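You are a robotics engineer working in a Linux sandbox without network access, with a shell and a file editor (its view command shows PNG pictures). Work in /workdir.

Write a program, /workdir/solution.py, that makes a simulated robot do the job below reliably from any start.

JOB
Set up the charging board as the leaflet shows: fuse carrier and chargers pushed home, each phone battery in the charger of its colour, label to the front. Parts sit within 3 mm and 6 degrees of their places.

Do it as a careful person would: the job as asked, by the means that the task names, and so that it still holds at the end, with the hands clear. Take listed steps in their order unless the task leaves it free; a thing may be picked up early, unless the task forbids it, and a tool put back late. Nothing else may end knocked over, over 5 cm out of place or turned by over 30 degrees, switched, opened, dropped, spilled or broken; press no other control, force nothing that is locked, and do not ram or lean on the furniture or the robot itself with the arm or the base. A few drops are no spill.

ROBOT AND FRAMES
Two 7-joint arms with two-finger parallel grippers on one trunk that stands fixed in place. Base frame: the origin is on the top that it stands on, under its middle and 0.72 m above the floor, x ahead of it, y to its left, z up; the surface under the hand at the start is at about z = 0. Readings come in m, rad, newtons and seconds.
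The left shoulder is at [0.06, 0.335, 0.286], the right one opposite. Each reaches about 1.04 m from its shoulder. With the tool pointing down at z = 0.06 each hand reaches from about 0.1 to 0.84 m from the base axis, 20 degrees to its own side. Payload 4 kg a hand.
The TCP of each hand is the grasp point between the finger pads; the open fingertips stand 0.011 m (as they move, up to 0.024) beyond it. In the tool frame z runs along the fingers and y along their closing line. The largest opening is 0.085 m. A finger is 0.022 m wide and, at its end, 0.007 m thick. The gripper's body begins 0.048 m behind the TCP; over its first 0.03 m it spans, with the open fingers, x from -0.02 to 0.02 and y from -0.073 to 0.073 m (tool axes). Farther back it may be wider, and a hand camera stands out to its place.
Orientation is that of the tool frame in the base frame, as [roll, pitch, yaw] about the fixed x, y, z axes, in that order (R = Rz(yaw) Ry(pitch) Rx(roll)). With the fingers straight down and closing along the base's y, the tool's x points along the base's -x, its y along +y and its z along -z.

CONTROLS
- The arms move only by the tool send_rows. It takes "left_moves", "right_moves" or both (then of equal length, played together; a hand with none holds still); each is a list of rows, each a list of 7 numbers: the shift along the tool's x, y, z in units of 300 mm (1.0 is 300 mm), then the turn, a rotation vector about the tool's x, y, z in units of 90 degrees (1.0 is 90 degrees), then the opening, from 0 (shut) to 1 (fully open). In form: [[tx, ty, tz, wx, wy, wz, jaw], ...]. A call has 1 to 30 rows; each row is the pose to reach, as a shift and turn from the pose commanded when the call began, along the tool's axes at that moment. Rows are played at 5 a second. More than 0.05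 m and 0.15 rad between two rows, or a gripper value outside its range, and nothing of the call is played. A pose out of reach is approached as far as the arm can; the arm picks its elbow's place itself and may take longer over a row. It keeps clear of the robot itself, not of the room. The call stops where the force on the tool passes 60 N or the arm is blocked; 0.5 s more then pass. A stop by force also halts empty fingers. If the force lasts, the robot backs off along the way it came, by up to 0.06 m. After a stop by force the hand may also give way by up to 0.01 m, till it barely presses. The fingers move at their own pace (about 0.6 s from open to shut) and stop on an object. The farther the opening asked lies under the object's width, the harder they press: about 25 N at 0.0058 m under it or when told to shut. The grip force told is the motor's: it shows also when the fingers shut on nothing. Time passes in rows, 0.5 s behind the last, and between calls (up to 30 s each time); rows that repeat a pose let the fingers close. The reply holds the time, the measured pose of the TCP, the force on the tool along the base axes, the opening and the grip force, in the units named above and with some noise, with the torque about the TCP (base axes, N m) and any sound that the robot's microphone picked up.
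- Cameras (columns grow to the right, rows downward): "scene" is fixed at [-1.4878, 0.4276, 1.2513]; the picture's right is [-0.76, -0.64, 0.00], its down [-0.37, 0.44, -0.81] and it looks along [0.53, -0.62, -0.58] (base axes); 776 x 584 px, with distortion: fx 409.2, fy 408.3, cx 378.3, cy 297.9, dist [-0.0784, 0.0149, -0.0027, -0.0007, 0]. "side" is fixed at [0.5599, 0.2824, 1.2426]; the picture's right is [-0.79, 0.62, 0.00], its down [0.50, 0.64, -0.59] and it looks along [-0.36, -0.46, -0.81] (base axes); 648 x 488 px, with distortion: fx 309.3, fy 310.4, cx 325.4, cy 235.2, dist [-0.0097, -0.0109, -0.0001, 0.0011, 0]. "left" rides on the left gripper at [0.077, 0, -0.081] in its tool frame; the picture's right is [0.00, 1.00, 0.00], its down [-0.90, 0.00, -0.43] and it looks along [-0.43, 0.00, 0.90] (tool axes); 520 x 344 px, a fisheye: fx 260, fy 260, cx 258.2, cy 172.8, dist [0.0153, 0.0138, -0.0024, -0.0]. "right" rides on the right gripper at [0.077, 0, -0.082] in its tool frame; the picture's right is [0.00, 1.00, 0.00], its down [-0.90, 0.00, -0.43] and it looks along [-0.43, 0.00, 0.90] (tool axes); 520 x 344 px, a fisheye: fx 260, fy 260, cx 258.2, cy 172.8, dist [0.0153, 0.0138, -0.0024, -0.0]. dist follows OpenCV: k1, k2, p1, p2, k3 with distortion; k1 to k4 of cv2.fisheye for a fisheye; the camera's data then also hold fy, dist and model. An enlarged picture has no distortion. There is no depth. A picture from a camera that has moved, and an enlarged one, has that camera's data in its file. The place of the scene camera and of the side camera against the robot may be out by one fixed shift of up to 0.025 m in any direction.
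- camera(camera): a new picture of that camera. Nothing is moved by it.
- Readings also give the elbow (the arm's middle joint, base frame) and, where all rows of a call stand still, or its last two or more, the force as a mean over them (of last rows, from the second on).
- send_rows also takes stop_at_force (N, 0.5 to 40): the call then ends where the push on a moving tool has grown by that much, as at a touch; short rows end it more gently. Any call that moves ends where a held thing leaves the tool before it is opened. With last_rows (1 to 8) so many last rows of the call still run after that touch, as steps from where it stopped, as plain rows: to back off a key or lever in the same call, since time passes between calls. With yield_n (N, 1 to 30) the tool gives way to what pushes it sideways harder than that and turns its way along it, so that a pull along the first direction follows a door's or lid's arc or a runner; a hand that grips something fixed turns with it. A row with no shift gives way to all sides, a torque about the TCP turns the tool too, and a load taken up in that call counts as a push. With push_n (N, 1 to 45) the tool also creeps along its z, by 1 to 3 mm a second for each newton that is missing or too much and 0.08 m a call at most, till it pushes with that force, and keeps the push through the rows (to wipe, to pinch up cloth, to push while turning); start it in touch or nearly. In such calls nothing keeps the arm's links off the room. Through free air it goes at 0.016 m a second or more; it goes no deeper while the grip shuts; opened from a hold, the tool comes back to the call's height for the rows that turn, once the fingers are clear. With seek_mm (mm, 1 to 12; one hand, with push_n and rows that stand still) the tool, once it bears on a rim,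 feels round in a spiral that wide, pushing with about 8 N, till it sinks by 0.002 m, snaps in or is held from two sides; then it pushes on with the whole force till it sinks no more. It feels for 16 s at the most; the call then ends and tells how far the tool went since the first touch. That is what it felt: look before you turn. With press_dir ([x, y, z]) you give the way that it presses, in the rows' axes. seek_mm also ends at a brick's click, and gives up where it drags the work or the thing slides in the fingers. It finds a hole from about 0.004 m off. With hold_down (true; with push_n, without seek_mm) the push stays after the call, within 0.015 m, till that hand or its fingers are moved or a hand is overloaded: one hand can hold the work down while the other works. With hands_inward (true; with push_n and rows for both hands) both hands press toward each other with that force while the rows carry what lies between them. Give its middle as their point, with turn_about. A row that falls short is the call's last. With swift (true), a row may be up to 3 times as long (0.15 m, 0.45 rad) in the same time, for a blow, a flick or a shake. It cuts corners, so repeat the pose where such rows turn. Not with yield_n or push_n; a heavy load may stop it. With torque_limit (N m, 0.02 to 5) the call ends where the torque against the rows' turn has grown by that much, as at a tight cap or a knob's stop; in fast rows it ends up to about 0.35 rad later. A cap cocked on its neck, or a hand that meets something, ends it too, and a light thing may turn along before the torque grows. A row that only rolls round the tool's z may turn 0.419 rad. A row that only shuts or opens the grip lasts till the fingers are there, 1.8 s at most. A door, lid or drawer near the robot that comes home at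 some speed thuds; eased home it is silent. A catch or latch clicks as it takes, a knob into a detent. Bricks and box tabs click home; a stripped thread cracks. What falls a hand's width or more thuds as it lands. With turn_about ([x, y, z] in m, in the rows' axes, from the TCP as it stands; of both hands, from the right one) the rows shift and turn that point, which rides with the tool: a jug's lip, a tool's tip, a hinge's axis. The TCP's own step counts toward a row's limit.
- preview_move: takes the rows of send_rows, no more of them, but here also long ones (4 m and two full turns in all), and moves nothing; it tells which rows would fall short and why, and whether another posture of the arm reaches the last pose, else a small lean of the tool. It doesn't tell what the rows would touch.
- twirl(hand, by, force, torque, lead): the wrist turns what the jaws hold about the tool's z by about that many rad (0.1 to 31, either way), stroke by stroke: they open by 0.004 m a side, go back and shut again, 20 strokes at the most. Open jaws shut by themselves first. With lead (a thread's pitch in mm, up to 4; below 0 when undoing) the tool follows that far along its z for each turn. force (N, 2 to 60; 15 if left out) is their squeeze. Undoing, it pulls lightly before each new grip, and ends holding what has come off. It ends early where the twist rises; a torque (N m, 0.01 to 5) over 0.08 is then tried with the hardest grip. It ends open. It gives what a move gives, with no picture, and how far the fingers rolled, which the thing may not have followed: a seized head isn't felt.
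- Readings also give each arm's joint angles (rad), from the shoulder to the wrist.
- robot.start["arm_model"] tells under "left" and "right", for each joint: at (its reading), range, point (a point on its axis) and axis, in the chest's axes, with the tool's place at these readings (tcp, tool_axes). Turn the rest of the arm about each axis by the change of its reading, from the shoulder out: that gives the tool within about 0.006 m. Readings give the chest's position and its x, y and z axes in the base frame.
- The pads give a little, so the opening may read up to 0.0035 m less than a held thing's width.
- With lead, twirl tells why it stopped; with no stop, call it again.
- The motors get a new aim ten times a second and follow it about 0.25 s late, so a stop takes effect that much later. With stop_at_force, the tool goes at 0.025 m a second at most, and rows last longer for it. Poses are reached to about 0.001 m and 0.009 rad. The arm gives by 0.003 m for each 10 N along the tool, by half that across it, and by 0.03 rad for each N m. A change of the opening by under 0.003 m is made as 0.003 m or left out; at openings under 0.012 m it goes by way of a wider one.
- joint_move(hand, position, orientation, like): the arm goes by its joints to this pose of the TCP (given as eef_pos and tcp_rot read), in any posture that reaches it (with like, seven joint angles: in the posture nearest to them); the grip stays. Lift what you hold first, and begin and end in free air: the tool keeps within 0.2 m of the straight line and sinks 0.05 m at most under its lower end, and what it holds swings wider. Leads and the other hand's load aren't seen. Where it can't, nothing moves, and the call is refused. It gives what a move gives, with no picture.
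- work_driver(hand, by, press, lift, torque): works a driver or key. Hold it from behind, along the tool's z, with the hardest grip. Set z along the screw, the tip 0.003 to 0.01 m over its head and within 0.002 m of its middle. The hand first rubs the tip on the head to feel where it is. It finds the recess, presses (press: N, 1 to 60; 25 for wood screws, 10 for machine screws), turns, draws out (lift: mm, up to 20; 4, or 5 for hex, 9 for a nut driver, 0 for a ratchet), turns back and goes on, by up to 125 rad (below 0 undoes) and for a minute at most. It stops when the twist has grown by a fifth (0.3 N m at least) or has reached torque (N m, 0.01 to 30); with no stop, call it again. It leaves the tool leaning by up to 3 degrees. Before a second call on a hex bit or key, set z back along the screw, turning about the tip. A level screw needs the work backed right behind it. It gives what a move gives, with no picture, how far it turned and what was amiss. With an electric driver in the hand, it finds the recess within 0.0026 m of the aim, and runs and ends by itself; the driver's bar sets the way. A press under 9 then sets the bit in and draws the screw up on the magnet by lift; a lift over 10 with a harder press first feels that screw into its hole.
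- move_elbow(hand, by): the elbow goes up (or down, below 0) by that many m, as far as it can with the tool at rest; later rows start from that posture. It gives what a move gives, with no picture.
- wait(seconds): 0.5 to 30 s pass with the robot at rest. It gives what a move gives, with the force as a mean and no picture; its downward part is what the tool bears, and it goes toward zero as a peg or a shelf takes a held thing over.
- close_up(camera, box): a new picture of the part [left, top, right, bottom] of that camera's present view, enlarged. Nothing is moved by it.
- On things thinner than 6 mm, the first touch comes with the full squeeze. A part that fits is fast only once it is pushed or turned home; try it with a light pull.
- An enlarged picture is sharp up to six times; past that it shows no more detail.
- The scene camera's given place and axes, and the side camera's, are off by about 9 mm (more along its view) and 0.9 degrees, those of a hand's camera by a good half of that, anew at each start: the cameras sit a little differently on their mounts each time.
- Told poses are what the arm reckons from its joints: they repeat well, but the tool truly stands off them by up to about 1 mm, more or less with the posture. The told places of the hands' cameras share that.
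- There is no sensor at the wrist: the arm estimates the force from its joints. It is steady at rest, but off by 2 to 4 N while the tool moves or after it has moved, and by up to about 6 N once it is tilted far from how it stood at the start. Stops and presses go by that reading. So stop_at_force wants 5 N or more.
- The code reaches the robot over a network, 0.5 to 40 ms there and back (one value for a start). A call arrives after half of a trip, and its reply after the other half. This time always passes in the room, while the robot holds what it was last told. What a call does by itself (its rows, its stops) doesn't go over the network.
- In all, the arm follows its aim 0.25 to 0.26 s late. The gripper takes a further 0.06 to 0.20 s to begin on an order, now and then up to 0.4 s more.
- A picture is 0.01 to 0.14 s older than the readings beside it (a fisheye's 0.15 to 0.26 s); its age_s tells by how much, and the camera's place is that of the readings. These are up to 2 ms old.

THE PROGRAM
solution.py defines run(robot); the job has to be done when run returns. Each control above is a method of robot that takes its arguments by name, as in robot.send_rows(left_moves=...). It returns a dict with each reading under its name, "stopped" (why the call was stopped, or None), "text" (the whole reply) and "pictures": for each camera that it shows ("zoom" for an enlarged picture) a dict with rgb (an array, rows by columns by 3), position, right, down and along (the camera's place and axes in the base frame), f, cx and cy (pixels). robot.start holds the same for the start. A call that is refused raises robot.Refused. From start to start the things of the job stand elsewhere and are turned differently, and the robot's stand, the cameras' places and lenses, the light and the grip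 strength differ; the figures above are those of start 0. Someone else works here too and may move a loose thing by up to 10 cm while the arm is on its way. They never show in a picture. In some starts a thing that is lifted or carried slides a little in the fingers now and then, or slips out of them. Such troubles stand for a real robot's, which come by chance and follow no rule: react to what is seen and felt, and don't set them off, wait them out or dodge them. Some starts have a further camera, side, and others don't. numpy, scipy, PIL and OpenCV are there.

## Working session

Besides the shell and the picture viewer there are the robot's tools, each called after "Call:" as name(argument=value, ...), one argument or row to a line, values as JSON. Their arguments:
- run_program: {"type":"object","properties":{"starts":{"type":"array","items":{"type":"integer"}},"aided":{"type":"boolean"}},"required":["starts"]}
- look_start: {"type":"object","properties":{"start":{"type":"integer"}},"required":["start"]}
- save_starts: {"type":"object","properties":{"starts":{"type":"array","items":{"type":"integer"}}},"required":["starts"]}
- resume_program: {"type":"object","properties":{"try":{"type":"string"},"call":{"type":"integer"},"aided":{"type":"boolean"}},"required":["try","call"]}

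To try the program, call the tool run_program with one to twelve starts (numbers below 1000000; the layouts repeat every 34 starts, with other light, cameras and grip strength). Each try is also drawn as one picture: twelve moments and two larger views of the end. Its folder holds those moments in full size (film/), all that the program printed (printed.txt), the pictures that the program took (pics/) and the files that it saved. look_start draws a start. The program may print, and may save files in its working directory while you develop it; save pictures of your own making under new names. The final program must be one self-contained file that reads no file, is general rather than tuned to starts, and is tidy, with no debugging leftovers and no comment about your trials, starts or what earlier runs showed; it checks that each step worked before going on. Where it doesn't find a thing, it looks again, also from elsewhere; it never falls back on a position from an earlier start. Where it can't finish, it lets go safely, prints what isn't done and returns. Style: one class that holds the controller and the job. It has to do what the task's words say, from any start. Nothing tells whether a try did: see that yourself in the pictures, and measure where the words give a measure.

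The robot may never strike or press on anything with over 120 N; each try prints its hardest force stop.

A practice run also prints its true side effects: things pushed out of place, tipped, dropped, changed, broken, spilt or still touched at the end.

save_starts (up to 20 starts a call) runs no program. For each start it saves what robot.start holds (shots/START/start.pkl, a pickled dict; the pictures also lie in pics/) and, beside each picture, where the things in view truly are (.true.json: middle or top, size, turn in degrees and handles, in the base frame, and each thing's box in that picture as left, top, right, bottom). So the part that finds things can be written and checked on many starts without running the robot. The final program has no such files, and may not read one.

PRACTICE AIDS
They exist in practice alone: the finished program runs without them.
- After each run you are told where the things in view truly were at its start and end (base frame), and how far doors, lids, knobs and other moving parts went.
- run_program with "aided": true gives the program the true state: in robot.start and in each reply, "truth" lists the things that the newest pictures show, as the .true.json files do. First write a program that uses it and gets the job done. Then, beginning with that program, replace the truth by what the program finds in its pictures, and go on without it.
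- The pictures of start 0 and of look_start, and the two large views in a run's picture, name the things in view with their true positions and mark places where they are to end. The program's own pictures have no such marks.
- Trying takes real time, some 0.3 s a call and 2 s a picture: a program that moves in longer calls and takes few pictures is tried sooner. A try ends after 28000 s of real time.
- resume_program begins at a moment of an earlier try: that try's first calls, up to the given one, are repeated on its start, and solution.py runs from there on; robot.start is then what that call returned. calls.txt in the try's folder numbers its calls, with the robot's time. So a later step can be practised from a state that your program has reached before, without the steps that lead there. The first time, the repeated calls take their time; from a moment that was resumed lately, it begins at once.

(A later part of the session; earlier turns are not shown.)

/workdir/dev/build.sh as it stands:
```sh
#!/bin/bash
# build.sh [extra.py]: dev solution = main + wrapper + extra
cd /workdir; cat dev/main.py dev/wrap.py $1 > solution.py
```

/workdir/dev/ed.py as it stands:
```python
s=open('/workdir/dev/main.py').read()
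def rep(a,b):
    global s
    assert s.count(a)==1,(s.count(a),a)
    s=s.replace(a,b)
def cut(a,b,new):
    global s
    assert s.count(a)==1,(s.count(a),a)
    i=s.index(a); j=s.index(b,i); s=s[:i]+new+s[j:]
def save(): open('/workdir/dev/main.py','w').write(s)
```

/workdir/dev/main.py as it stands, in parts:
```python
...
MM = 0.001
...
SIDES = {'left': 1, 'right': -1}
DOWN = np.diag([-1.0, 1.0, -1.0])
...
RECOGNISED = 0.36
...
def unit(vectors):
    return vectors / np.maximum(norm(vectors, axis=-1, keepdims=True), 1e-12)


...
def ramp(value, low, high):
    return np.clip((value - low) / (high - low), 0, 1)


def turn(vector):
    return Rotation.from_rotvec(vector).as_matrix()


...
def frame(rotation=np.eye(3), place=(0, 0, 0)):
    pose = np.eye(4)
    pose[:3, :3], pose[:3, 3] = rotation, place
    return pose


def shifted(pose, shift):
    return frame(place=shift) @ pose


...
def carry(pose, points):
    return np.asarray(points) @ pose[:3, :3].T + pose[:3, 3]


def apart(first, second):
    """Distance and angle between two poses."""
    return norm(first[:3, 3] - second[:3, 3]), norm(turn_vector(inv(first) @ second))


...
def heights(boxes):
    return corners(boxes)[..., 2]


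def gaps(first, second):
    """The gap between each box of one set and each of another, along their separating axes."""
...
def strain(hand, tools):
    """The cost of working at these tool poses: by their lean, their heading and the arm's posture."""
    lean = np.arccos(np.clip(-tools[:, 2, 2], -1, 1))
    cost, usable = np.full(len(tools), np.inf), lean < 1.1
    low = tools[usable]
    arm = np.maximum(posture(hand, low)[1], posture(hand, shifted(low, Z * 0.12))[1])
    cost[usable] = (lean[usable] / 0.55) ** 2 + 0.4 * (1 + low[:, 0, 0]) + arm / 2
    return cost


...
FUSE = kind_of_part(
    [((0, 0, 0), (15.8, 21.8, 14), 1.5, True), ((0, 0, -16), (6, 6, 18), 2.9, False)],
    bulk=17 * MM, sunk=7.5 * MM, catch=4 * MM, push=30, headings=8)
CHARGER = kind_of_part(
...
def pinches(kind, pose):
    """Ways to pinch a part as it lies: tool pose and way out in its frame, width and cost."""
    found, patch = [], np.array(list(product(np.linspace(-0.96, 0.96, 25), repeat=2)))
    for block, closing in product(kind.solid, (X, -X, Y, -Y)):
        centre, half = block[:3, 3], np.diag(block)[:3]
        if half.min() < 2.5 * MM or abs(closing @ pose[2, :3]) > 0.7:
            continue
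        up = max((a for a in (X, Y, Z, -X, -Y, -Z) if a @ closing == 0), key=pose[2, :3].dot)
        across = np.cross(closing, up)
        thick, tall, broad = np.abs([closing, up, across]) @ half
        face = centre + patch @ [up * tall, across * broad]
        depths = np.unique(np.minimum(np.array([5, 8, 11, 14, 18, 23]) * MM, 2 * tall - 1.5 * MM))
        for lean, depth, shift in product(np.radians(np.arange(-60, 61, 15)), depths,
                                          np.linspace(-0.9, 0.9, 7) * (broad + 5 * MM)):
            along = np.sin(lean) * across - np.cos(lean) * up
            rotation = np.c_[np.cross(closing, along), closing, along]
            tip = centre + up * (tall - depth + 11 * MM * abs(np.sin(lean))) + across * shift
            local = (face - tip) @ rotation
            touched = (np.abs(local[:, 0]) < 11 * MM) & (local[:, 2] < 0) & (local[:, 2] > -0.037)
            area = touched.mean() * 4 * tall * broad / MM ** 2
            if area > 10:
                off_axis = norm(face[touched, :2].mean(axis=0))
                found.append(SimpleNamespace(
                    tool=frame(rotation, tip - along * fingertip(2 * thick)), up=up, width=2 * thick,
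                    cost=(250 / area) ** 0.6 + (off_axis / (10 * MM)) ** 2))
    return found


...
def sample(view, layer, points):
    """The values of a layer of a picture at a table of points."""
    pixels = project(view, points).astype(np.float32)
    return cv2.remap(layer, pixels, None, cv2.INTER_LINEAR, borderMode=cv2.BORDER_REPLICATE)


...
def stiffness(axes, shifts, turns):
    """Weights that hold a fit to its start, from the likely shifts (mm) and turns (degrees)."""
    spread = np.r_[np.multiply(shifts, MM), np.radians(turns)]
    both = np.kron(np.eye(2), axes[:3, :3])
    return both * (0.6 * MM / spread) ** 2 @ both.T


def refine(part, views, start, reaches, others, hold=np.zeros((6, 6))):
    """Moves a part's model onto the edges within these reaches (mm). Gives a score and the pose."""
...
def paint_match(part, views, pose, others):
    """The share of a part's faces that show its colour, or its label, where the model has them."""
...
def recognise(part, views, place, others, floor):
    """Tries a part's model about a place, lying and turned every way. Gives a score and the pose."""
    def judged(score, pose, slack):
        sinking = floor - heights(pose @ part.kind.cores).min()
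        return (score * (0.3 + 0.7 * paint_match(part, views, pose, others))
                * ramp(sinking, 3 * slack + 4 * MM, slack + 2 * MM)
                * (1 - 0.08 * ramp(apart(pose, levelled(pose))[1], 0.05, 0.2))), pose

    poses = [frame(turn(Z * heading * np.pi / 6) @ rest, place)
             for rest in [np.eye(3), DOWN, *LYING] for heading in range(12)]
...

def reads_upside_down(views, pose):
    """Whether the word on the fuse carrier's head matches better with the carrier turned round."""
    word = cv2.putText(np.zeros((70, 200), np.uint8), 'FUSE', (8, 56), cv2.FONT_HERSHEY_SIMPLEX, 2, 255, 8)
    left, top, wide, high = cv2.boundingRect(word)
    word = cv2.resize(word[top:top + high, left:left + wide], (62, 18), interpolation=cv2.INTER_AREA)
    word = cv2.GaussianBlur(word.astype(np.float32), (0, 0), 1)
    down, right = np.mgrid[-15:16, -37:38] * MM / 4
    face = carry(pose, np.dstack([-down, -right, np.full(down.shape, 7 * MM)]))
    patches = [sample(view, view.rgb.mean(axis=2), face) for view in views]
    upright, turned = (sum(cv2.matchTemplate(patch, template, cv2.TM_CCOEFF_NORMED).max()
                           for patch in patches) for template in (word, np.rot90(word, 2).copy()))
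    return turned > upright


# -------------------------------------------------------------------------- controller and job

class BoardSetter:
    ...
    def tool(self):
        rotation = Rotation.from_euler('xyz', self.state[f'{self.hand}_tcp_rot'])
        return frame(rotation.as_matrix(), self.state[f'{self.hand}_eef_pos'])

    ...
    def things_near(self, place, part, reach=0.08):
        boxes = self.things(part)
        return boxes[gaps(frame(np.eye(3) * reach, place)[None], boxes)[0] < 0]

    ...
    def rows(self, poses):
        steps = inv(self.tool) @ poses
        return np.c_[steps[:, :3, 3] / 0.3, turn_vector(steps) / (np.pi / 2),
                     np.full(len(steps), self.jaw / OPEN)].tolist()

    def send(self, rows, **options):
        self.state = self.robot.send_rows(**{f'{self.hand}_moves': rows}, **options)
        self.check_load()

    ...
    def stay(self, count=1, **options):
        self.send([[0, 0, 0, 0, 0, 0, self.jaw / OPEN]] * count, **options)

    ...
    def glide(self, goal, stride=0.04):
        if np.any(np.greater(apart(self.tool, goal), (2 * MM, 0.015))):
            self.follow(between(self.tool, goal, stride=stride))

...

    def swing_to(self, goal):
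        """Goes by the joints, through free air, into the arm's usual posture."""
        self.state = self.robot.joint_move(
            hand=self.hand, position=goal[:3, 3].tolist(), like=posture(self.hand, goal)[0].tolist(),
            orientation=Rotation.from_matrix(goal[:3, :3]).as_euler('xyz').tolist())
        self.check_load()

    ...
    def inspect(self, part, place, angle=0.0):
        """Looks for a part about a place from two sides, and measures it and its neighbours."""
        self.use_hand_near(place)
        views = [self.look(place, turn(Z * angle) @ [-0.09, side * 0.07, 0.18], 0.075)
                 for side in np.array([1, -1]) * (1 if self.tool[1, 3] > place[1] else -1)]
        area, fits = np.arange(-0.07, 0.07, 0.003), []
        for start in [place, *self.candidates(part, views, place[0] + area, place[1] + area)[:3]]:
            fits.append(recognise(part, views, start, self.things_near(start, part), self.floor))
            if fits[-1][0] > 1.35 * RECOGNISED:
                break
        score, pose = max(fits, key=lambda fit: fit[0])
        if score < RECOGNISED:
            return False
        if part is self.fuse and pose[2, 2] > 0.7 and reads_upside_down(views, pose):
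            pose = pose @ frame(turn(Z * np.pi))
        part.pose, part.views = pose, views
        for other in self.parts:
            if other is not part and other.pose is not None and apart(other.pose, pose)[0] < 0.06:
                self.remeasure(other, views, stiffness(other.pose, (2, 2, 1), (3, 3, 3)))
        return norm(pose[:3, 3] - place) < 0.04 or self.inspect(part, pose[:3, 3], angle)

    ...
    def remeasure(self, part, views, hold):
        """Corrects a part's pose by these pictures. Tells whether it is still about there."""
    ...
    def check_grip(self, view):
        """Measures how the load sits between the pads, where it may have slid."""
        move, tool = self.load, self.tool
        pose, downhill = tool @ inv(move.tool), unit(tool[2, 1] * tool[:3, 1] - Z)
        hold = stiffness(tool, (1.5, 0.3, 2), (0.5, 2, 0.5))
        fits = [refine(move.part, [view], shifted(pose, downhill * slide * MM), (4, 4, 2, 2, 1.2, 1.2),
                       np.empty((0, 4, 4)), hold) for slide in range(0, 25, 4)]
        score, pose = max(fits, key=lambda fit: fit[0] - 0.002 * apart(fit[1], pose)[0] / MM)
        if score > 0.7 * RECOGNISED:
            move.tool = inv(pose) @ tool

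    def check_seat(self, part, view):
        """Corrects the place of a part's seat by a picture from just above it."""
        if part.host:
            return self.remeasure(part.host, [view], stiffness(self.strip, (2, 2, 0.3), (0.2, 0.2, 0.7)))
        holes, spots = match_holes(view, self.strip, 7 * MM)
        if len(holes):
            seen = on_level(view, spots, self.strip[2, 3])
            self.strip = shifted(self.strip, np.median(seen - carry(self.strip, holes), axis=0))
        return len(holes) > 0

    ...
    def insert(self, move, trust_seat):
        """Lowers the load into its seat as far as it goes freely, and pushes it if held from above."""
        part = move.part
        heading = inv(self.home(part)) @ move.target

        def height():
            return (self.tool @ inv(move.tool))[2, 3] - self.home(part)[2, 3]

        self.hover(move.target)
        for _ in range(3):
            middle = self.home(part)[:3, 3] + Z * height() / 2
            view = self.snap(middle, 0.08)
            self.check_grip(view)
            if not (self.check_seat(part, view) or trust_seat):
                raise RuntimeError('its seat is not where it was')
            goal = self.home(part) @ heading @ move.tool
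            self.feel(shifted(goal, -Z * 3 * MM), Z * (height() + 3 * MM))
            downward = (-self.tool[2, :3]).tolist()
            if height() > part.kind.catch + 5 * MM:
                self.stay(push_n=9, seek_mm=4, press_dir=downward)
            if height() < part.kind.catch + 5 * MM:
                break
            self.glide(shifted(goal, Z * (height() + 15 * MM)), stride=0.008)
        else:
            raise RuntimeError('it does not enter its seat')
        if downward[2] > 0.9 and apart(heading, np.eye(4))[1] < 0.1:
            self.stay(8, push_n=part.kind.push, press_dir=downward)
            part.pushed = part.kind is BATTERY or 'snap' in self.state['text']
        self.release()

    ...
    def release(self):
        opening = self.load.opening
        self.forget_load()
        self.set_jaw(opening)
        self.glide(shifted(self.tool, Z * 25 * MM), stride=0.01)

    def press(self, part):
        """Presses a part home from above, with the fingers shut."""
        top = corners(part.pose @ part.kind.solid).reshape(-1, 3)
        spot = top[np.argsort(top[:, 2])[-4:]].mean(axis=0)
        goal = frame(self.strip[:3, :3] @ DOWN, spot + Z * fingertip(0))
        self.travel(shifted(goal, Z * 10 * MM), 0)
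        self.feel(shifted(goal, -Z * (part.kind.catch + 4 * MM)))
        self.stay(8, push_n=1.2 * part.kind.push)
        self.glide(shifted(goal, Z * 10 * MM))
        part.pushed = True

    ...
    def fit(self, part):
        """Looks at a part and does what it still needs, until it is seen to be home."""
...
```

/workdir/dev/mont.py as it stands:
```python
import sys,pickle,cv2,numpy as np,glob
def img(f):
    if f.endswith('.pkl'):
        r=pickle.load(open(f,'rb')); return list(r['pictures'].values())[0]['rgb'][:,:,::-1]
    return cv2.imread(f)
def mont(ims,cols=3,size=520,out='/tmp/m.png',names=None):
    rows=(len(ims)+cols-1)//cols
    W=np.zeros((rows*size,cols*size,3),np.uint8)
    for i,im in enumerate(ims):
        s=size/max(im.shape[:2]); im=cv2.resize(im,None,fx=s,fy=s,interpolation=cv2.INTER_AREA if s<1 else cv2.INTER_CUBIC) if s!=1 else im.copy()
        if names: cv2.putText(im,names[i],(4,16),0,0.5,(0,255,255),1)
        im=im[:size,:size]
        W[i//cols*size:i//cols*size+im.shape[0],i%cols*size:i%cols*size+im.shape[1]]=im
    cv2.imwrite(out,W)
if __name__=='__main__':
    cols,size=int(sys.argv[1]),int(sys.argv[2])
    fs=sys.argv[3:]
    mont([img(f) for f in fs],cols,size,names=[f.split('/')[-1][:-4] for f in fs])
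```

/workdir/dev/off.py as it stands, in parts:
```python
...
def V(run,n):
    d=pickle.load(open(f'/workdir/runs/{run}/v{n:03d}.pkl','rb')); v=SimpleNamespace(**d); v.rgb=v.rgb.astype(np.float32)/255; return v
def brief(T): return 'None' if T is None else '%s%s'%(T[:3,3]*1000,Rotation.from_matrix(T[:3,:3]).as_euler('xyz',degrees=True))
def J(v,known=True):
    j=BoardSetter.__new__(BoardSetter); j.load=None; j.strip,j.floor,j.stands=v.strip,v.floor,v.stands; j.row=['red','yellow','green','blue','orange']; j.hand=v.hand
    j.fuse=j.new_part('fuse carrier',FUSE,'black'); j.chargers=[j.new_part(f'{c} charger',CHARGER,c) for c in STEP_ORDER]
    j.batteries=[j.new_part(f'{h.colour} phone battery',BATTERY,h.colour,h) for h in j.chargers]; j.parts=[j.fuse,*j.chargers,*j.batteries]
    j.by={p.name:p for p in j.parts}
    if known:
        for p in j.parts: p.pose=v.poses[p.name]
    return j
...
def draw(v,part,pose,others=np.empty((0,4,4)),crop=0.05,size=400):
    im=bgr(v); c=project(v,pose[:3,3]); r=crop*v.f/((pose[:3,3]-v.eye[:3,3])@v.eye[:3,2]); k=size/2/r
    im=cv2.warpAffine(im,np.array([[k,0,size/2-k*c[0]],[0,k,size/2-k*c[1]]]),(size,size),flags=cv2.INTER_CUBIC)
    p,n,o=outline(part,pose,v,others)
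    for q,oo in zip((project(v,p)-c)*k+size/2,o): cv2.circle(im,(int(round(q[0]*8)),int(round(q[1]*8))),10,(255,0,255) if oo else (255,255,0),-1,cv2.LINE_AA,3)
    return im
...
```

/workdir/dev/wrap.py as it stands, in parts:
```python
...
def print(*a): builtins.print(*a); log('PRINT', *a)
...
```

```bash
cd /workdir && grep -E "plan|check_grip|check_seat|DONE|PRINT|FAILED|PREVIEW" runs/018_start20/log.txt | cut -c1-230 | head -120
```

```text
    PREVIEW right hand would fall short: row 10, 11, 12, 13, 14, 15 (row 10: joint 6, 7 at its end (1 is at the shoulder); short by 0.003 m and 1.553 rad; another posture of the arm reaches the last pose)
    PREVIEW right hand would fall short: row 10, 11, 12, 13, 14 (row 10: joint 6, 7 at its end (1 is at the shoulder); short by 0.003 m and 1.134 rad; another posture of the arm reaches the last pose)
  plan 8.5s fuse carrier right cost 14.9 open 29.8 rest True grip [  0.  -17.  -19.2][ 0. 45. 90.] target [290.5 -80.   23.2][ -90.    0. -135.]
  check_grip 0.1s grip [  0.  -17.  -19.2][ 0. 45. 90.] c[285.2 -73.7 108.7] TRUE [296. -85. 108.] yaw 60.0 tilt 88
  plan 0.3s fuse carrier right cost 8.2 open 29.8 rest False grip [ 0.  17.6 20.6][180. -45. -90.] target [ 460.6 -196.    70.3][ 0.   0.  -0.1]
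    PREVIEW right hand would fall short: row 16, 17, 18, 19, 20 (row 16: joint 6, 7 at its end (1 is at the shoulder); short by 0.002 m and 0.524 rad; another posture of the arm reaches the last pose)
  check_grip 0.1s grip [ 0.2 16.3 25.3][180.  -44.4 -90. ] c[ 460.3 -195.3  109.3] TRUE [ 460. -194.  114.] yaw -179.0 tilt 2
  check_seat 0.0s True home [ 459.4 -195.8   70.3][ 0.   0.  -0.1]
    PREVIEW right hand would fall short: row 16, 17, 18, 19, 20, 21 (row 16: joint 6, 7 at its end (1 is at the shoulder); short by 0.001 m and 1.204 rad; another posture of the arm reaches the last pose)
  plan 0.5s fuse carrier right cost 2.2 open 29.8 rest False grip [ 0. -0. 20.][180.   0. -90.] target [ 459.4 -195.8   70.3][ 0.   0.  -0.1]
    PREVIEW right hand would fall short: row 14, 15, 16 (row 14: joint 6, 7 at its end (1 is at the shoulder); short by 0.001 m and 0.087 rad; another posture of the arm reaches the last pose)
  check_grip 0.1s grip [-0.1  0.1 20.1][-180.    -0.1  -90. ] c[ 459.3 -195.8  113. ] TRUE [ 459. -197.  114.] yaw 0.0 tilt 1
  check_seat 0.0s True home [ 460.3 -196.    70.3][ 0.   0.  -0.1]
  insert FAILED RuntimeError('the arm fell short (None)')
PRINT fuse carrier: the arm fell short (None); looking again
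    PREVIEW right hand would fall short: row 14, 15, 16, 17, 18, 19, 20 (row 14: joint 6, 7 at its end (1 is at the shoulder); short by 0.004 m and 1.152 rad; another posture of the arm reaches the last pose)
  fit 14.0s DONE fuse carrier offset [ 0.5  0.1 -1.6][0.1 1.7 0.2] TRUE [ 460. -196.   61.] yaw 0.0 tilt 0
  plan 0.3s yellow charger left cost 1.9 open 60.0 rest False grip [-0.   0.  18.5][180.   0. 180.] target [460.3  56.   73.3][ 0.   0.  -0.1]
  check_grip 0.1s grip [-1.9 -0.2 39.4][-180.     0.7 -179.8] c[461.6  56.8 109.8] TRUE [460.  57. 111.] yaw 0.0 tilt 0
  check_seat 0.0s True home [460.6  56.   73.3][ 0.   0.  -0.1]
  insert FAILED RuntimeError('the arm fell short (None)')
PRINT yellow charger: the arm fell short (None); looking again
  fit 3.6s DONE yellow charger offset [ 0.7 -0.1 -0.5][ 0.1  0.6 -0.2] TRUE [460.  56.  69.] yaw 0.0 tilt 0
  plan 0.4s red charger left cost 2.2 open 68.0 rest False grip [ 0. -0. 17.][180.   0. -90.] target [460.6 122.   73.3][ 0.   0.  -0.1]
  check_grip 0.1s grip [-0.  -0.5 16.8][179.8  -0.  -90.2] c[460.6 121.9 151.9] TRUE [460. 121. 153.] yaw 0.0 tilt 0
  check_seat 0.0s True home [460.7 122.1  73.3][ 0.   0.  -0.1]
  insert FAILED RuntimeError('the arm fell short (None)')
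PRINT red charger: the arm fell short (None); looking again
  fit 6.8s DONE red charger offset [ 0.5 -0.1 -0.8][-0.1  0.6 -0.3] TRUE [460. 122.  69.] yaw 0.0 tilt 0
  plan 0.3s orange charger left cost 2.3 open 60.0 rest False grip [-0.   0.  24.5][180.   0. 180.] target [ 460.4 -141.9   73.3][ 0.   0.  -0.1]
  check_grip 0.1s grip [-0.7 -0.2 29.7][ 179.9   -0.8 -180. ] c[ 460.4 -141.2  148.1] TRUE [ 459. -141.  149.] yaw 0.0 tilt 1
  check_seat 0.0s True home [ 460.7 -142.1   73.3][ 0.   0.  -0.1]
  insert FAILED RuntimeError('the arm fell short (None)')
PRINT orange charger: the arm fell short (None); looking again
  fit 7.3s DONE orange charger offset [ 0.6 -0.4 -0.7][-0.2  1.  -0. ] TRUE [ 460. -143.   69.] yaw 0.0 tilt 0
  plan 0.4s blue charger left cost 2.1 open 54.0 rest False grip [-0.   0.  18.5][180.   0. 180.] target [460.8 -76.1  73.3][ 0.   0.  -0.1]
  check_grip 0.1s grip [-0.7 -0.  18.3][180.   -0.7 180. ] c[461.9 -75.7 151.8] TRUE [461. -76. 153.] yaw 0.0 tilt 1
  check_seat 0.0s True home [461.  -76.7  73.3][ 0.   0.  -0.1]
  insert FAILED RuntimeError('the arm fell short (None)')
PRINT blue charger: the arm fell short (None); looking again
  fit 7.0s DONE blue charger offset [ 0.5 -0.9 -0.7][-0.   1.2  0.2] TRUE [461. -78.  69.] yaw 0.0 tilt 0
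  plan 0.3s green charger left cost 2.4 open 68.0 rest False grip [ 0. -0. 17.][180.   0. -90.] target [461.1 -10.7  73.3][ 0.   0.  -0.1]
  check_grip 0.1s grip [-0.1 -0.9 17.3][-179.9    0.2  -90. ] c[460.5  -9.9 152.2] TRUE [460. -11. 153.] yaw 0.0 tilt 0
  check_seat 0.0s True home [461.4 -11.4  73.3][ 0.   0.  -0.1]
  insert FAILED RuntimeError('the arm fell short (None)')
PRINT green charger: the arm fell short (None); looking again
  fit 9.4s DONE green charger offset [ 0.4 -0.3 -0.5][0.4 0.5 0.2] TRUE [461. -12.  69.] yaw 0.0 tilt 0
  plan 0.2s yellow phone battery right cost 1.7 open 19.8 rest False grip [ 0.   0.  27.5][180.   0.  90.] target [470.1  54.5 110.2][0.3 0.4 0.1]
  check_grip 0.1s grip [ 0.1 -0.2 27.2][180.    0.3  89.9] c[470.2  54.3 149.1] TRUE [470.  54. 149.] yaw 0.0 tilt 0
  check_seat 0.0s True home [469.   54.3 110.2][ 0.3  0.4 -0.1]
  fit 2.6s DONE yellow phone battery offset [ 0.5 -0.2  0.1][-0.1  0.7 -0.5] TRUE [469.  54. 111.] yaw 0.0 tilt 0
  plan 0.2s red phone battery right cost 2.1 open 19.8 rest False grip [ 0.  -0.  27.5][180.   0. -90.] target [469.6 122.  109.9][-0.1  0.6 -0.4]
    PREVIEW right hand would fall short: row 14, 15, 16, 17, 18, 19, 20 (row 14: joint 6, 7 at its end (1 is at the shoulder); short by 0.002 m and 1.588 rad; another posture of the arm reaches the last pose)
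  check_grip 0.1s grip [-0.1 -1.1 30.5][-179.9   -0.1  -90.1] c[469.3 122.8 184.7] TRUE [469. 121. 189.] yaw 0.0 tilt 1
  check_seat 0.0s True home [469.1 121.2 109.8][-0.1  0.6 -0.3]
    PREVIEW right hand would fall short: row 14, 15, 16, 17, 18, 19, 20, 21, 22 (row 14: joint 6, 7 at its end (1 is at the shoulder); short by 0.001 m and 1.641 rad; another posture of the arm reaches the last p
  fit 2.7s DONE red phone battery offset [ 0.4 -0.4  0.2][ 0.   0.4 -0.2] TRUE [469. 120. 111.] yaw 0.0 tilt 0
  plan 0.2s orange phone battery right cost 2.0 open 19.8 rest False grip [ 0.  -0.  27.5][180.   0. -90.] target [ 470.  -142.4  109.9][-0.2  1.  -0.1]
    PREVIEW right hand would fall short: row 14, 15, 16, 17, 18, 19 (row 14: joint 6, 7 at its end (1 is at the shoulder); short by 0.002 m and 1.361 rad; another posture of the arm reaches the last pose)
  check_grip 0.1s grip [ 0.  -0.9 27. ][179.9   0.1 -90.1] c[ 469.9 -141.9  187.6] TRUE [ 470. -143.  188.] yaw 0.0 tilt 1
  check_seat 0.0s True home [ 469.6 -143.1  109.8][-0.2  1.  -0.1]
    PREVIEW right hand would fall short: row 14, 15, 16, 17 (row 14: joint 6, 7 at its end (1 is at the shoulder); short by 0.002 m and 0.75 rad; another posture of the arm reaches the last pose)
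  fit 2.5s DONE orange phone battery offset [ 0.1 -0.3  0.4][ 0.1  0.4 -0. ] TRUE [ 469. -144.  111.] yaw 0.0 tilt 0
  plan 0.2s blue phone battery right cost 1.9 open 19.8 rest False grip [ 0.   0.  27.5][180.   0.  90.] target [470.3 -77.5 109.9][-0.   1.2  0.1]
  check_grip 0.1s grip [ 0.   0.5 27.4][180.   0.  90.] c[470.3 -77.9 188.5] TRUE [470. -78. 190.] yaw 0.0 tilt 1
  check_seat 0.0s False home [470.3 -77.5 109.9][-0.   1.2  0.1]
  insert FAILED RuntimeError('its seat is not where it was')
PRINT blue phone battery: its seat is not where it was; looking again
  check_grip 0.1s grip [ 0.2  1.1 26.8][-179.8    0.3   89.9] c[ 323.  -248.3  188.5] TRUE [ 323. -248.  190.] yaw 0.0 tilt 0
  plan 0.2s blue phone battery right cost 1.9 open 48.0 rest False grip [ 7.1  0.  26.5][180.   0. 180.] target [470.3 -77.5 109.9][-0.   1.2  0.1]
  check_grip 0.1s grip [ 5.2 -0.2 28.2][179.9   0.4 180. ] c[470.9 -77.9 185.1] TRUE [470. -78. 187.] yaw 0.0 tilt 1
  check_seat 0.0s True home [469.5 -77.3 109.8][-0.   1.2  0.1]
  fit 5.1s DONE blue phone battery offset [-0.1  0.1  0.3][-0.1  0.1  0.4] TRUE [469. -77. 111.] yaw 0.0 tilt 0
    PREVIEW right hand would fall short: row 10, 11, 12, 13, 14, 15 (row 10: joint 6, 7 at its end (1 is at the shoulder); short by 0.004 m and 1.501 rad; another posture of the arm reaches the last pose)
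  plan 0.2s green phone battery right cost 1.9 open 19.8 rest False grip [ 0.   0.  27.5][180.   0.  90.] target [470.1 -12.  110.2][0.4 0.5 0.1]
    PREVIEW right hand would fall short: row 14, 15, 16, 17, 18, 19 (row 14: joint 6, 7 at its end (1 is at the shoulder); short by 0.002 m and 1.065 rad; another posture of the arm reaches the last pose)
  check_grip 0.1s grip [ 0.3  0.3 26.3][-179.8    0.2   89.9] c[470.7 -13.2 189. ] TRUE [471. -13. 190.] yaw 0.0 tilt 0
  check_seat 0.0s True home [468.7 -11.5 110.1][0.4 0.5 0.1]
  fit 2.5s DONE green phone battery offset [0.3 0.3 0.2][-0.2  0.4 -0.1] TRUE [469. -11. 111.] yaw 0.0 tilt 0
PRINT The charging board is set up.
```

View /workdir/start0/pics/000_side.png

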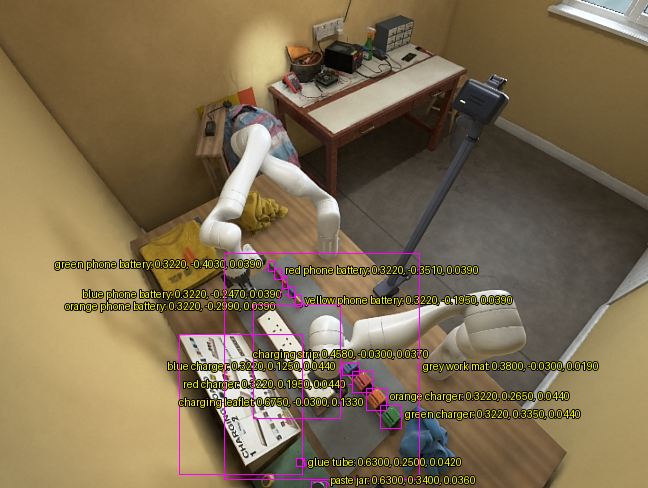

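```bash
cd /workdir && grep -n "push_n" runs/018_start20/log.txt | cut -c1-60; n=$(grep -n "push_n" runs/018_start20/log.txt | sed -n 3p | cut -d: -f1); sed -n "$((n-3)),$((n+5))p" runs/018_start20/log.txt | sed 's/q \[[^]]*\]//' | cut -c1-330; n=$(grep -n "push_n" runs/018_start20/log.txt | sed -n 8p | cut -d: -f1); sed -n "$((n-3)),$((n+5))p" runs/018_start20/log.txt | sed 's/q \[[^]]*\]//' | cut -c1-330; grep "recognise fuse" runs/018_start20/log.txt
```

```text
278:    .287 364.6 8 r [ 460.6 -195.    88. ] F [-8.7, 1.0, 
329:    .327 422.6 8 l [460.4  55.6 107.5] F [-6.2, 5.8, 26.
378:    .365 464.0 8 l [460.7 121.7  88.8] F [-10.7, 6.7, 30
433:    .407 512.9 8 l [ 460.8 -142.8  100.5] F [-4.8, 6.6, 
489:    .449 559.8 8 l [461.5 -77.8  95.6] F [-2.8, 7.6, 25.
547:    .491 613.3 8 l [461.3 -11.9  89.1] F [-9.0, 10.9, 28
605:    .535 664.4 8 r [469.6  54.  137.5] F [-4.0, -1.1, 11
654:    .571 720.6 8 r [469.5 120.7 137.1] F [-4.1, 2.6, 8.8
704:    .608 790.2 8 r [ 470.1 -143.7  137. ] F [-3.3, -0.8,
808:    .682 888.3 8 r [475.8 -77.  137.2] F [-2.4, -0.1, 10
857:    .719 956.3 8 r [470.  -10.8 136.2] F [-1.7, 0.6, 10.
  check_grip 0.1s grip [-0.  -0.5 16.8][179.8  -0.  -90.2] c[460.6 121.9 151.9] TRUE [460. 121. 153.] yaw 0.0 tilt 0
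  check_seat 0.0s True home [460.7 122.1  73.3][ 0.   0.  -0.1]
    .364 461.8 10 l [460.2 122.1  95.7] F [-0.7, -0.2, -6.1] w54.0  el0.61 {'stop_at_force': 8} ["stopped in row 10 (left hand): the force on the tool changed by as much as was asked; the commanded pose now lies on the row's line, as far along as t"]
    .365 464.0 8 l [460.7 121.7  88.8] F [-10.7, 6.7, 30.4] w54.0  el0.61 {'push_n': 30} ['heard: snap']
    .366 466.2 1 l [460.7 121.7  89.3] F [-2.0, 0.9, 0.2] w68.0  el0.61  
    .367 467.5 4 l [460.7 121.2  99.2] F [-0.9, 0.7, -0.4] w68.0  el0.62  
  insert FAILED RuntimeError('the arm fell short (None)')
PRINT red charger: the arm fell short (None); looking again
    .368 468.4 2 l [460.8 121.3 138.8] F [-1.7, 0.2, -0.1] w68.0  el0.63  
  remeasure 0.0s red charger True 0.40 [460.8 121.2  72.4][-0.1  0.6 -0.3] c[460.7 121.2  67.9] TRUE [461. 121.  69.] yaw 0.0 tilt 0
  check_seat 0.0s True home [469.1 121.2 109.8][-0.1  0.6 -0.3]
    .570 718.5 9 r [469.4 120.8 138. ] F [-1.5, 5.3, -0.7] w5.6  el0.52 {'stop_at_force': 8} 
    .571 720.6 8 r [469.5 120.7 137.1] F [-4.1, 2.6, 8.8] w5.6  el0.52 {'push_n': 10} 
    .572 722.0 1 r [469.4 120.6 137. ] F [-2.0, 3.0, 0.0] w20.0  el0.52  
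    .573 723.3 4 r [469.6 120.  156.1] F [-0.5, 1.7, -0.4] w20.0  el0.53  
  insert 0.1s 
    .574 724.3 2 r [468.9 120.3 185. ] F [-2.2, 3.3, 0.1] w20.0  el0.54  
    PREVIEW right hand would fall short: row 14, 15, 16, 17, 18, 19, 20, 21, 22 (row 14: joint 6, 7 at its end (1 is at the shoulder); short by 0.001 m and 1.641 rad; another posture of the arm reaches the last p
     recognise fuse carrier [46, 47] [ 445.  -360.    27.3] 0.54 [ 440.5 -360.1   37.2][178.1   0.5  -1. ]
     recognise fuse carrier [48, 49] [ 440.5 -360.1   37.2] 0.53 [ 440.7 -360.1   37.1][-179.4   -0.7  179.7]
     recognise fuse carrier [52, 53] [290.5 -79.8  23. ] 0.53 [289.4 -78.3  21.8][  88.1    1.4 -133.9]
     recognise fuse carrier [56, 57] [ 459.7 -197.3   75.8] 0.65 [ 460.3 -196.7   79.4][ 2.  -0.1  1. ]
     recognise fuse carrier [61, 62] [ 460.7 -195.1   67.9] 0.64 [ 460.8 -195.9   68.7][  -0.1   -1.7 -179.8]
```

```bash
cd /workdir/dev && cp main.py main_v1.py && cat > /tmp/e1.py <<'EOF'
from ed import *
rep("""    [((0, 0, 0), (15.8, 21.8, 14), 1.5, True), ((0, 0, -16), (6, 6, 18), 2.9, False)],
""","""    [((0, 0, 0), (15.8, 21.8, 14), 1.5, True), ((0, 0, -16), (6, 6, 18), 2.9, False),
     ((0, 0, 7), (4.4, 15.5, 0.1), 0, False)],
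""")
rep("""        sinking = floor - heights(pose @ part.kind.cores).min()
        return (score * (0.3 + 0.7 * paint_match(part, views, pose, others))
                * ramp(sinking, 3 * slack + 4 * MM, slack + 2 * MM)
""","""        sinking = floor - heights(pose @ part.kind.cores).min()
        floating = gaps(pose @ part.kind.solid, others).min(initial=1)
        return (score * (0.3 + 0.7 * paint_match(part, views, pose, others))
                * ramp(sinking, 3 * slack + 4 * MM, slack + 2 * MM)
                * (1 - 0.3 * ramp(floating, slack + 3 * MM, slack + 6 * MM))
""")
rep("0.4 * (1 + low[:, 0, 0])","1.6 * (1 + low[:, 0, 0])")
rep("[5, 8, 11, 14, 18, 23]","[5, 8, 11, 14, 18, 23, 29]")
rep("""                off_axis = norm(face[touched, :2].mean(axis=0))
""","""                off_axis = norm([*face[touched, :2].mean(axis=0), local[touched, 0].mean()])
""")
cut("        fits = [refine(move.part, [view], shifted(pose, downhill","    def check_seat(","""        nothing = np.empty((0, 4, 4))
        fits = [refine(move.part, [view], shifted(pose, downhill * slide * MM), (4, 4, 2, 2, 1.2, 1.2),
                       nothing, hold) for slide in range(0, 29, 4)]
        score, found = max(fits, key=lambda fit: fit[0] - 0.002 * apart(fit[1], pose)[0] / MM)
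        unmoved, _ = refine(move.part, [view], pose, (1.2, 1.2), nothing, 4 * hold)
        if score > max(0.7 * RECOGNISED, unmoved + 0.1):
            move.tool = inv(found) @ tool

""")
rep("""            return self.remeasure(part.host, [view], stiffness(self.strip, (2, 2, 0.3), (0.2, 0.2, 0.7)))
""","""            hold = stiffness(self.strip, (2, 2, 0.3), (0.2, 0.2, 0.7))
            nearest = sorted(self.chargers, key=lambda other: apart(other.pose, part.host.pose)[0])
            return any(self.remeasure(charger, [view], hold) for charger in nearest[:3])
""")
rep("""    def swing_to(self, goal):
""","""    def lift_off(self):
        \"\"\"Goes straight up in one row, which also takes up what the arm has given under a push.\"\"\"
        self.send(self.rows([shifted(self.tool, Z * 0.04)] * 2))

    def push_down(self, force, rows=8, **options):
        \"\"\"Pushes a little toward the shoulder, because the arm strays outward as it gives.\"\"\"
        inward = unit(([0.06, 0.333 * SIDES[self.hand], 0] - self.tool[:3, 3]) * [1, 1, 0])
        way = unit(0.12 * inward - Z) @ self.tool[:3, :3]
        self.stay(rows, push_n=force, press_dir=way.tolist(), **options)

    def swing_to(self, goal):
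""")
rep("""            downward = (-self.tool[2, :3]).tolist()
            if height() > part.kind.catch + 5 * MM:
                self.stay(push_n=9, seek_mm=4, press_dir=downward)
""","""            if height() > part.kind.catch + 5 * MM:
                self.push_down(9, 1, seek_mm=4)
""")
rep("""            self.glide(shifted(goal, Z * (height() + 15 * MM)), stride=0.008)
""","""            self.lift_off()
""")
rep("""        if downward[2] > 0.9 and apart(heading, np.eye(4))[1] < 0.1:
            self.stay(8, push_n=part.kind.push, press_dir=downward)
""","""        if self.tool[2, 2] < -0.9 and apart(heading, np.eye(4))[1] < 0.1:
            self.push_down(part.kind.push)
""")
rep("""        self.glide(shifted(self.tool, Z * 25 * MM), stride=0.01)
""","""        self.lift_off()
""")
rep("""        self.stay(8, push_n=1.2 * part.kind.push)
        self.glide(shifted(goal, Z * 10 * MM))
""","""        self.push_down(1.2 * part.kind.push)
        self.lift_off()
""")
save()
EOF
python3 /tmp/e1.py 2>&1 || PYTHONPATH=/workdir/dev python3 /tmp/e1.py
cat > /tmp/t1.py <<'EOF'
import sys; sys.path.insert(0,'/workdir/dev')
from off import *
R='018_start20'
for ns,pl in (((46,47),(445,-360,27.3)),((48,49),(440.5,-360,37)),((52,53),(290.5,-80,23)),((56,57),(459.7,-197,75.8)),((61,62),(460.7,-195,68))):
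    vs=[V(R,n) for n in ns]; j=J(vs[0]); pl=np.array(pl)*MM
    s,p=recognise(j.fuse,vs,pl,j.things_near(pl,j.fuse),j.floor); print(ns,'%.2f'%s,brief(p),reads_upside_down(vs,p))
EOF
python3 /tmp/t1.py
```

```text
Traceback (most recent call last):
  File "/tmp/e1.py", line 1, in <module>
    from ed import *
ModuleNotFoundError: No module named 'ed'
(46, 47) 0.56 [ 440.5 -360.1   37.3][  1.6  -3.4 179.1] True
(48, 49) 0.55 [ 440.7 -360.1   37.2][  0.4  -3.7 179.6] True
(52, 53) 0.52 [289.4 -78.3  21.8][  88.3    1.4 -134.2] True
(56, 57) 0.30 [ 460.2 -196.8   79.4][-159.4  -83.3  -19.2] True
(61, 62) 0.57 [ 460.8 -195.9   68.7][ 179.9   -2.2 -179.5] False
```

```bash
cd /workdir && cat > /tmp/t2.py <<'EOF'
import sys; sys.path.insert(0,'/workdir/dev')
from off import *
R='018_start20'; ims=[]
for ns,pl in (((46,47),(440.5,-360.1,37.2)),((56,57),(460.3,-196.7,79.4)),((61,62),(460.8,-195.9,68.7))):
    vs=[V(R,n) for n in ns]; j=J(vs[0]); pl=np.array(pl)*MM; o=j.things_near(pl,j.fuse)
    for rot in (np.eye(3),DOWN):
        s,p=refine(j.fuse,vs,frame(rot,pl),(4,2,2,1.2,1.2),o); print(ns,'%.2f %.2f'%(s,paint_match(j.fuse,vs,p,o)),brief(p), gaps(p@FUSE.solid,o).min()*1000)
        if rot is not DOWN: ims+=[draw(v,j.fuse,p,o,0.03) for v in vs]
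mont(ims,3,400)
EOF
python3 /tmp/t2.py
```

```text
(46, 47) 0.70 0.72 [ 440.5 -360.1   37.3][-1.2  3.5 -0.7] -0.20984746889285422
(46, 47) 0.68 0.70 [ 440.5 -360.1   37.2][-178.6   -0.8  179.3] 17.513733456578315
(56, 57) 0.72 0.91 [ 460.3 -196.8   79.4][2.4 2.4 1.2] -8.076575851720825
(56, 57) 0.65 0.81 [ 460.3 -196.8   79.4][ 176.7    0.1 -178.4] 9.468546955996418
(61, 62) 0.67 0.92 [ 460.8 -195.9   68.8][ 0.2  3.9 -0.1] -18.593085423785663
(61, 62) 0.64 0.82 [ 460.8 -195.9   68.7][-178.8   -1.8  180. ] -1.071429120323101
```

View /tmp/m.png

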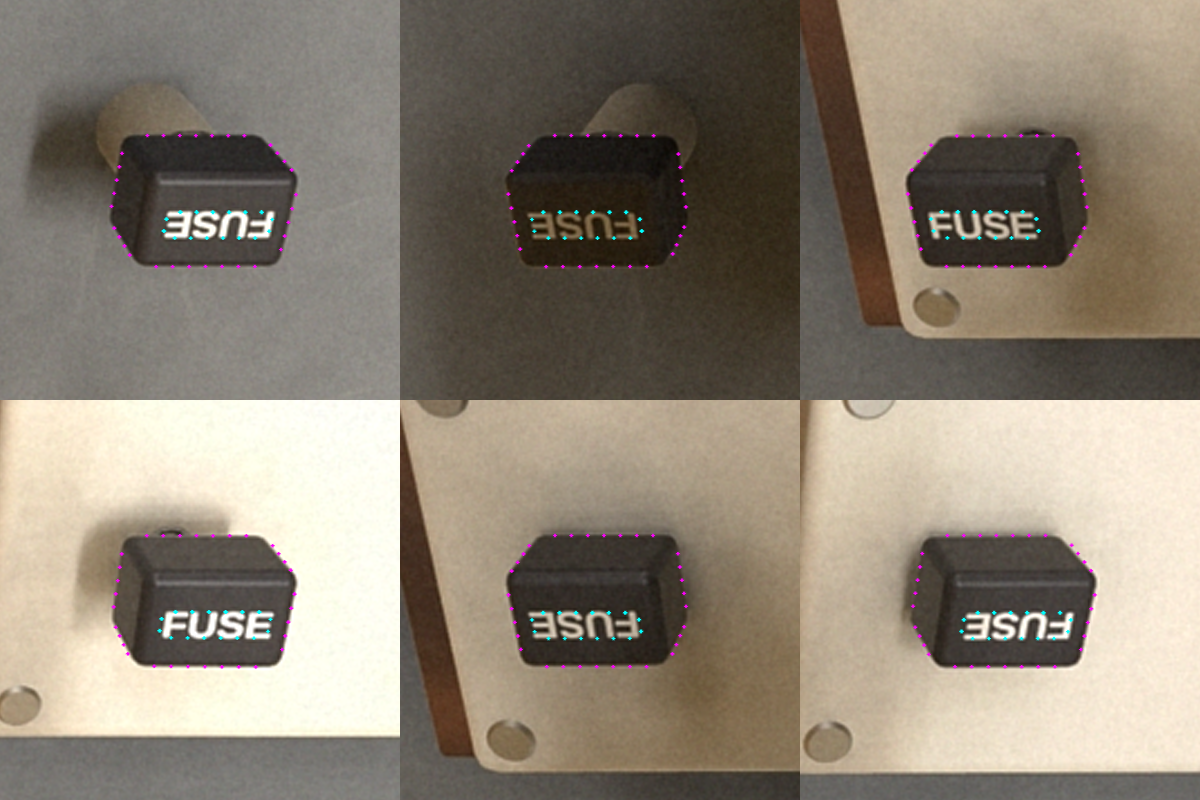

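```bash
cd /workdir/dev && export PYTHONPATH=/workdir/dev && cat > /tmp/e1.py <<'EOF'
from ed import *
rep("""    [((0, 0, 0), (15.8, 21.8, 14), 1.5, True), ((0, 0, -16), (6, 6, 18), 2.9, False),
     ((0, 0, 7), (4.4, 15.5, 0.1), 0, False)],
""","""    [((0, 0, 0), (15.8, 21.8, 14), 1.5, True), ((0, 0, -16), (6, 6, 18), 2.9, False)],
""")
rep("""        floating = gaps(pose @ part.kind.solid, others).min(initial=1)
""","")
rep("""                * (1 - 0.3 * ramp(floating, slack + 3 * MM, slack + 6 * MM))
""","")
cut("def reads_upside_down(","# -------------------------------------------------------------------------- controller",'''def by_its_word(views, pose):
    """The fuse carrier's pose, turned over or round if the word on its head is seen to ask for it."""
    word = cv2.putText(np.zeros((70, 200), np.uint8), 'FUSE', (8, 56), cv2.FONT_HERSHEY_SIMPLEX, 2, 255, 8)
    left, top, wide, high = cv2.boundingRect(word)
    word = cv2.resize(word[top:top + high, left:left + wide], (62, 18), interpolation=cv2.INTER_AREA)
    word = cv2.GaussianBlur(word.astype(np.float32), (0, 0), 1)
    down, right = np.mgrid[-15:16, -37:38] * MM / 4
    face = np.dstack([-down, -right, np.full(down.shape, 7 * MM)])

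    def legibility(pose):
        return max((cv2.matchTemplate(sample(view, view.rgb.mean(axis=2), carry(pose, face)), word,
                                      cv2.TM_CCOEFF_NORMED).max()
                    for view in views if unit(carry(inv(pose), view.eye[:3, 3]))[2] > 0.4), default=0)

    best = max((pose @ frame(turn(axis * np.pi)) for axis in (0 * Z, X, Y, Z)), key=legibility)
    return best if legibility(best) > 0.55 else pose


''')
rep("""        if part is self.fuse and pose[2, 2] > 0.7 and reads_upside_down(views, pose):
            pose = pose @ frame(turn(Z * np.pi))
        part.pose, part.views = pose, views
""","""        part.pose, part.views = by_its_word(views, pose) if part is self.fuse else pose, views
""")
save()
EOF
python3 /tmp/e1.py
cat > /tmp/t1.py <<'EOF'
import sys; sys.path.insert(0,'/workdir/dev')
from off import *
R='018_start20'
_m=cv2.matchTemplate; L=[]
def mt(*a): r=_m(*a); L.append(round(float(r.max()),2)); return r
cv2.matchTemplate=mt
for ns,pl in (((46,47),(445,-360,27.3)),((48,49),(440.5,-360,37)),((52,53),(290.5,-80,23)),((56,57),(459.7,-197,75.8)),((61,62),(460.7,-195,68))):
    vs=[V(R,n) for n in ns]; j=J(vs[0]); pl=np.array(pl)*MM; L.clear()
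    s,p=recognise(j.fuse,vs,pl,j.things_near(pl,j.fuse),j.floor); print(ns,'%.2f'%s,brief(p),brief(by_its_word(vs,p)),L)
EOF
python3 /tmp/t1.py
```

```text
Traceback (most recent call last):
  File "/tmp/t1.py", line 2, in <module>
    from off import *
  File "/workdir/dev/off.py", line 3, in <module>
    import main as M
  File "/workdir/dev/main.py", line 10, in <module>
    import cv2
ModuleNotFoundError: No module named 'cv2'
```

```bash
cd /workdir; echo $PYTHONPATH; cat > dev/e <<'EOF'
#!/bin/bash
# reads an edit script on stdin
( echo "import sys; sys.path.insert(0,'/workdir/dev')"; echo "from ed import *"; cat; echo; echo "save()" ) > /tmp/edit.py; python3 /tmp/edit.py
EOF
chmod +x dev/e; python3 /tmp/t1.py
```

```text
(46, 47) 0.54 [ 440.5 -360.1   37.2][178.1   0.7  -0.9] [ 440.5 -360.1   37.2][-1.9  0.7 -0.9] [0.86, 0.81, 0.11, 0.21, 0.86, 0.81]
(48, 49) 0.53 [ 440.7 -360.1   37.1][-178.3   -0.7  179.4] [ 440.7 -360.1   37.1][-1.7  0.7 -0.6] [0.23, 0.12, 0.84, 0.87, 0.84, 0.87]
(52, 53) 0.52 [289.4 -78.3  21.8][  88.1    1.4 -134. ] [289.4 -78.3  21.8][-88.1  -1.4  46. ] [0.13, 0.65, 0.65]
(56, 57) 0.65 [ 460.3 -196.7   79.4][ 2.2 -0.1  1.2] [ 460.3 -196.7   79.4][  -2.2    0.1 -178.8] [0.17, 0.26, 0.81, 0.85, 0.81, 0.85]
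(61, 62) 0.64 [ 460.8 -195.9   68.7][  -0.1   -1.7 -179.8] [ 460.8 -195.9   68.7][0.1 1.7 0.2] [0.24, 0.11, 0.84, 0.84, 0.84, 0.84]
```

```bash
cd /workdir && dev/build.sh && python3 -c "import solution" && rm -f log.txt; df -h /workdir | tail -1; du -sh runs/018_start20
```

```text
/dev/vda        252G  2.8G   79G   4% /
176M	runs/018_start20
```

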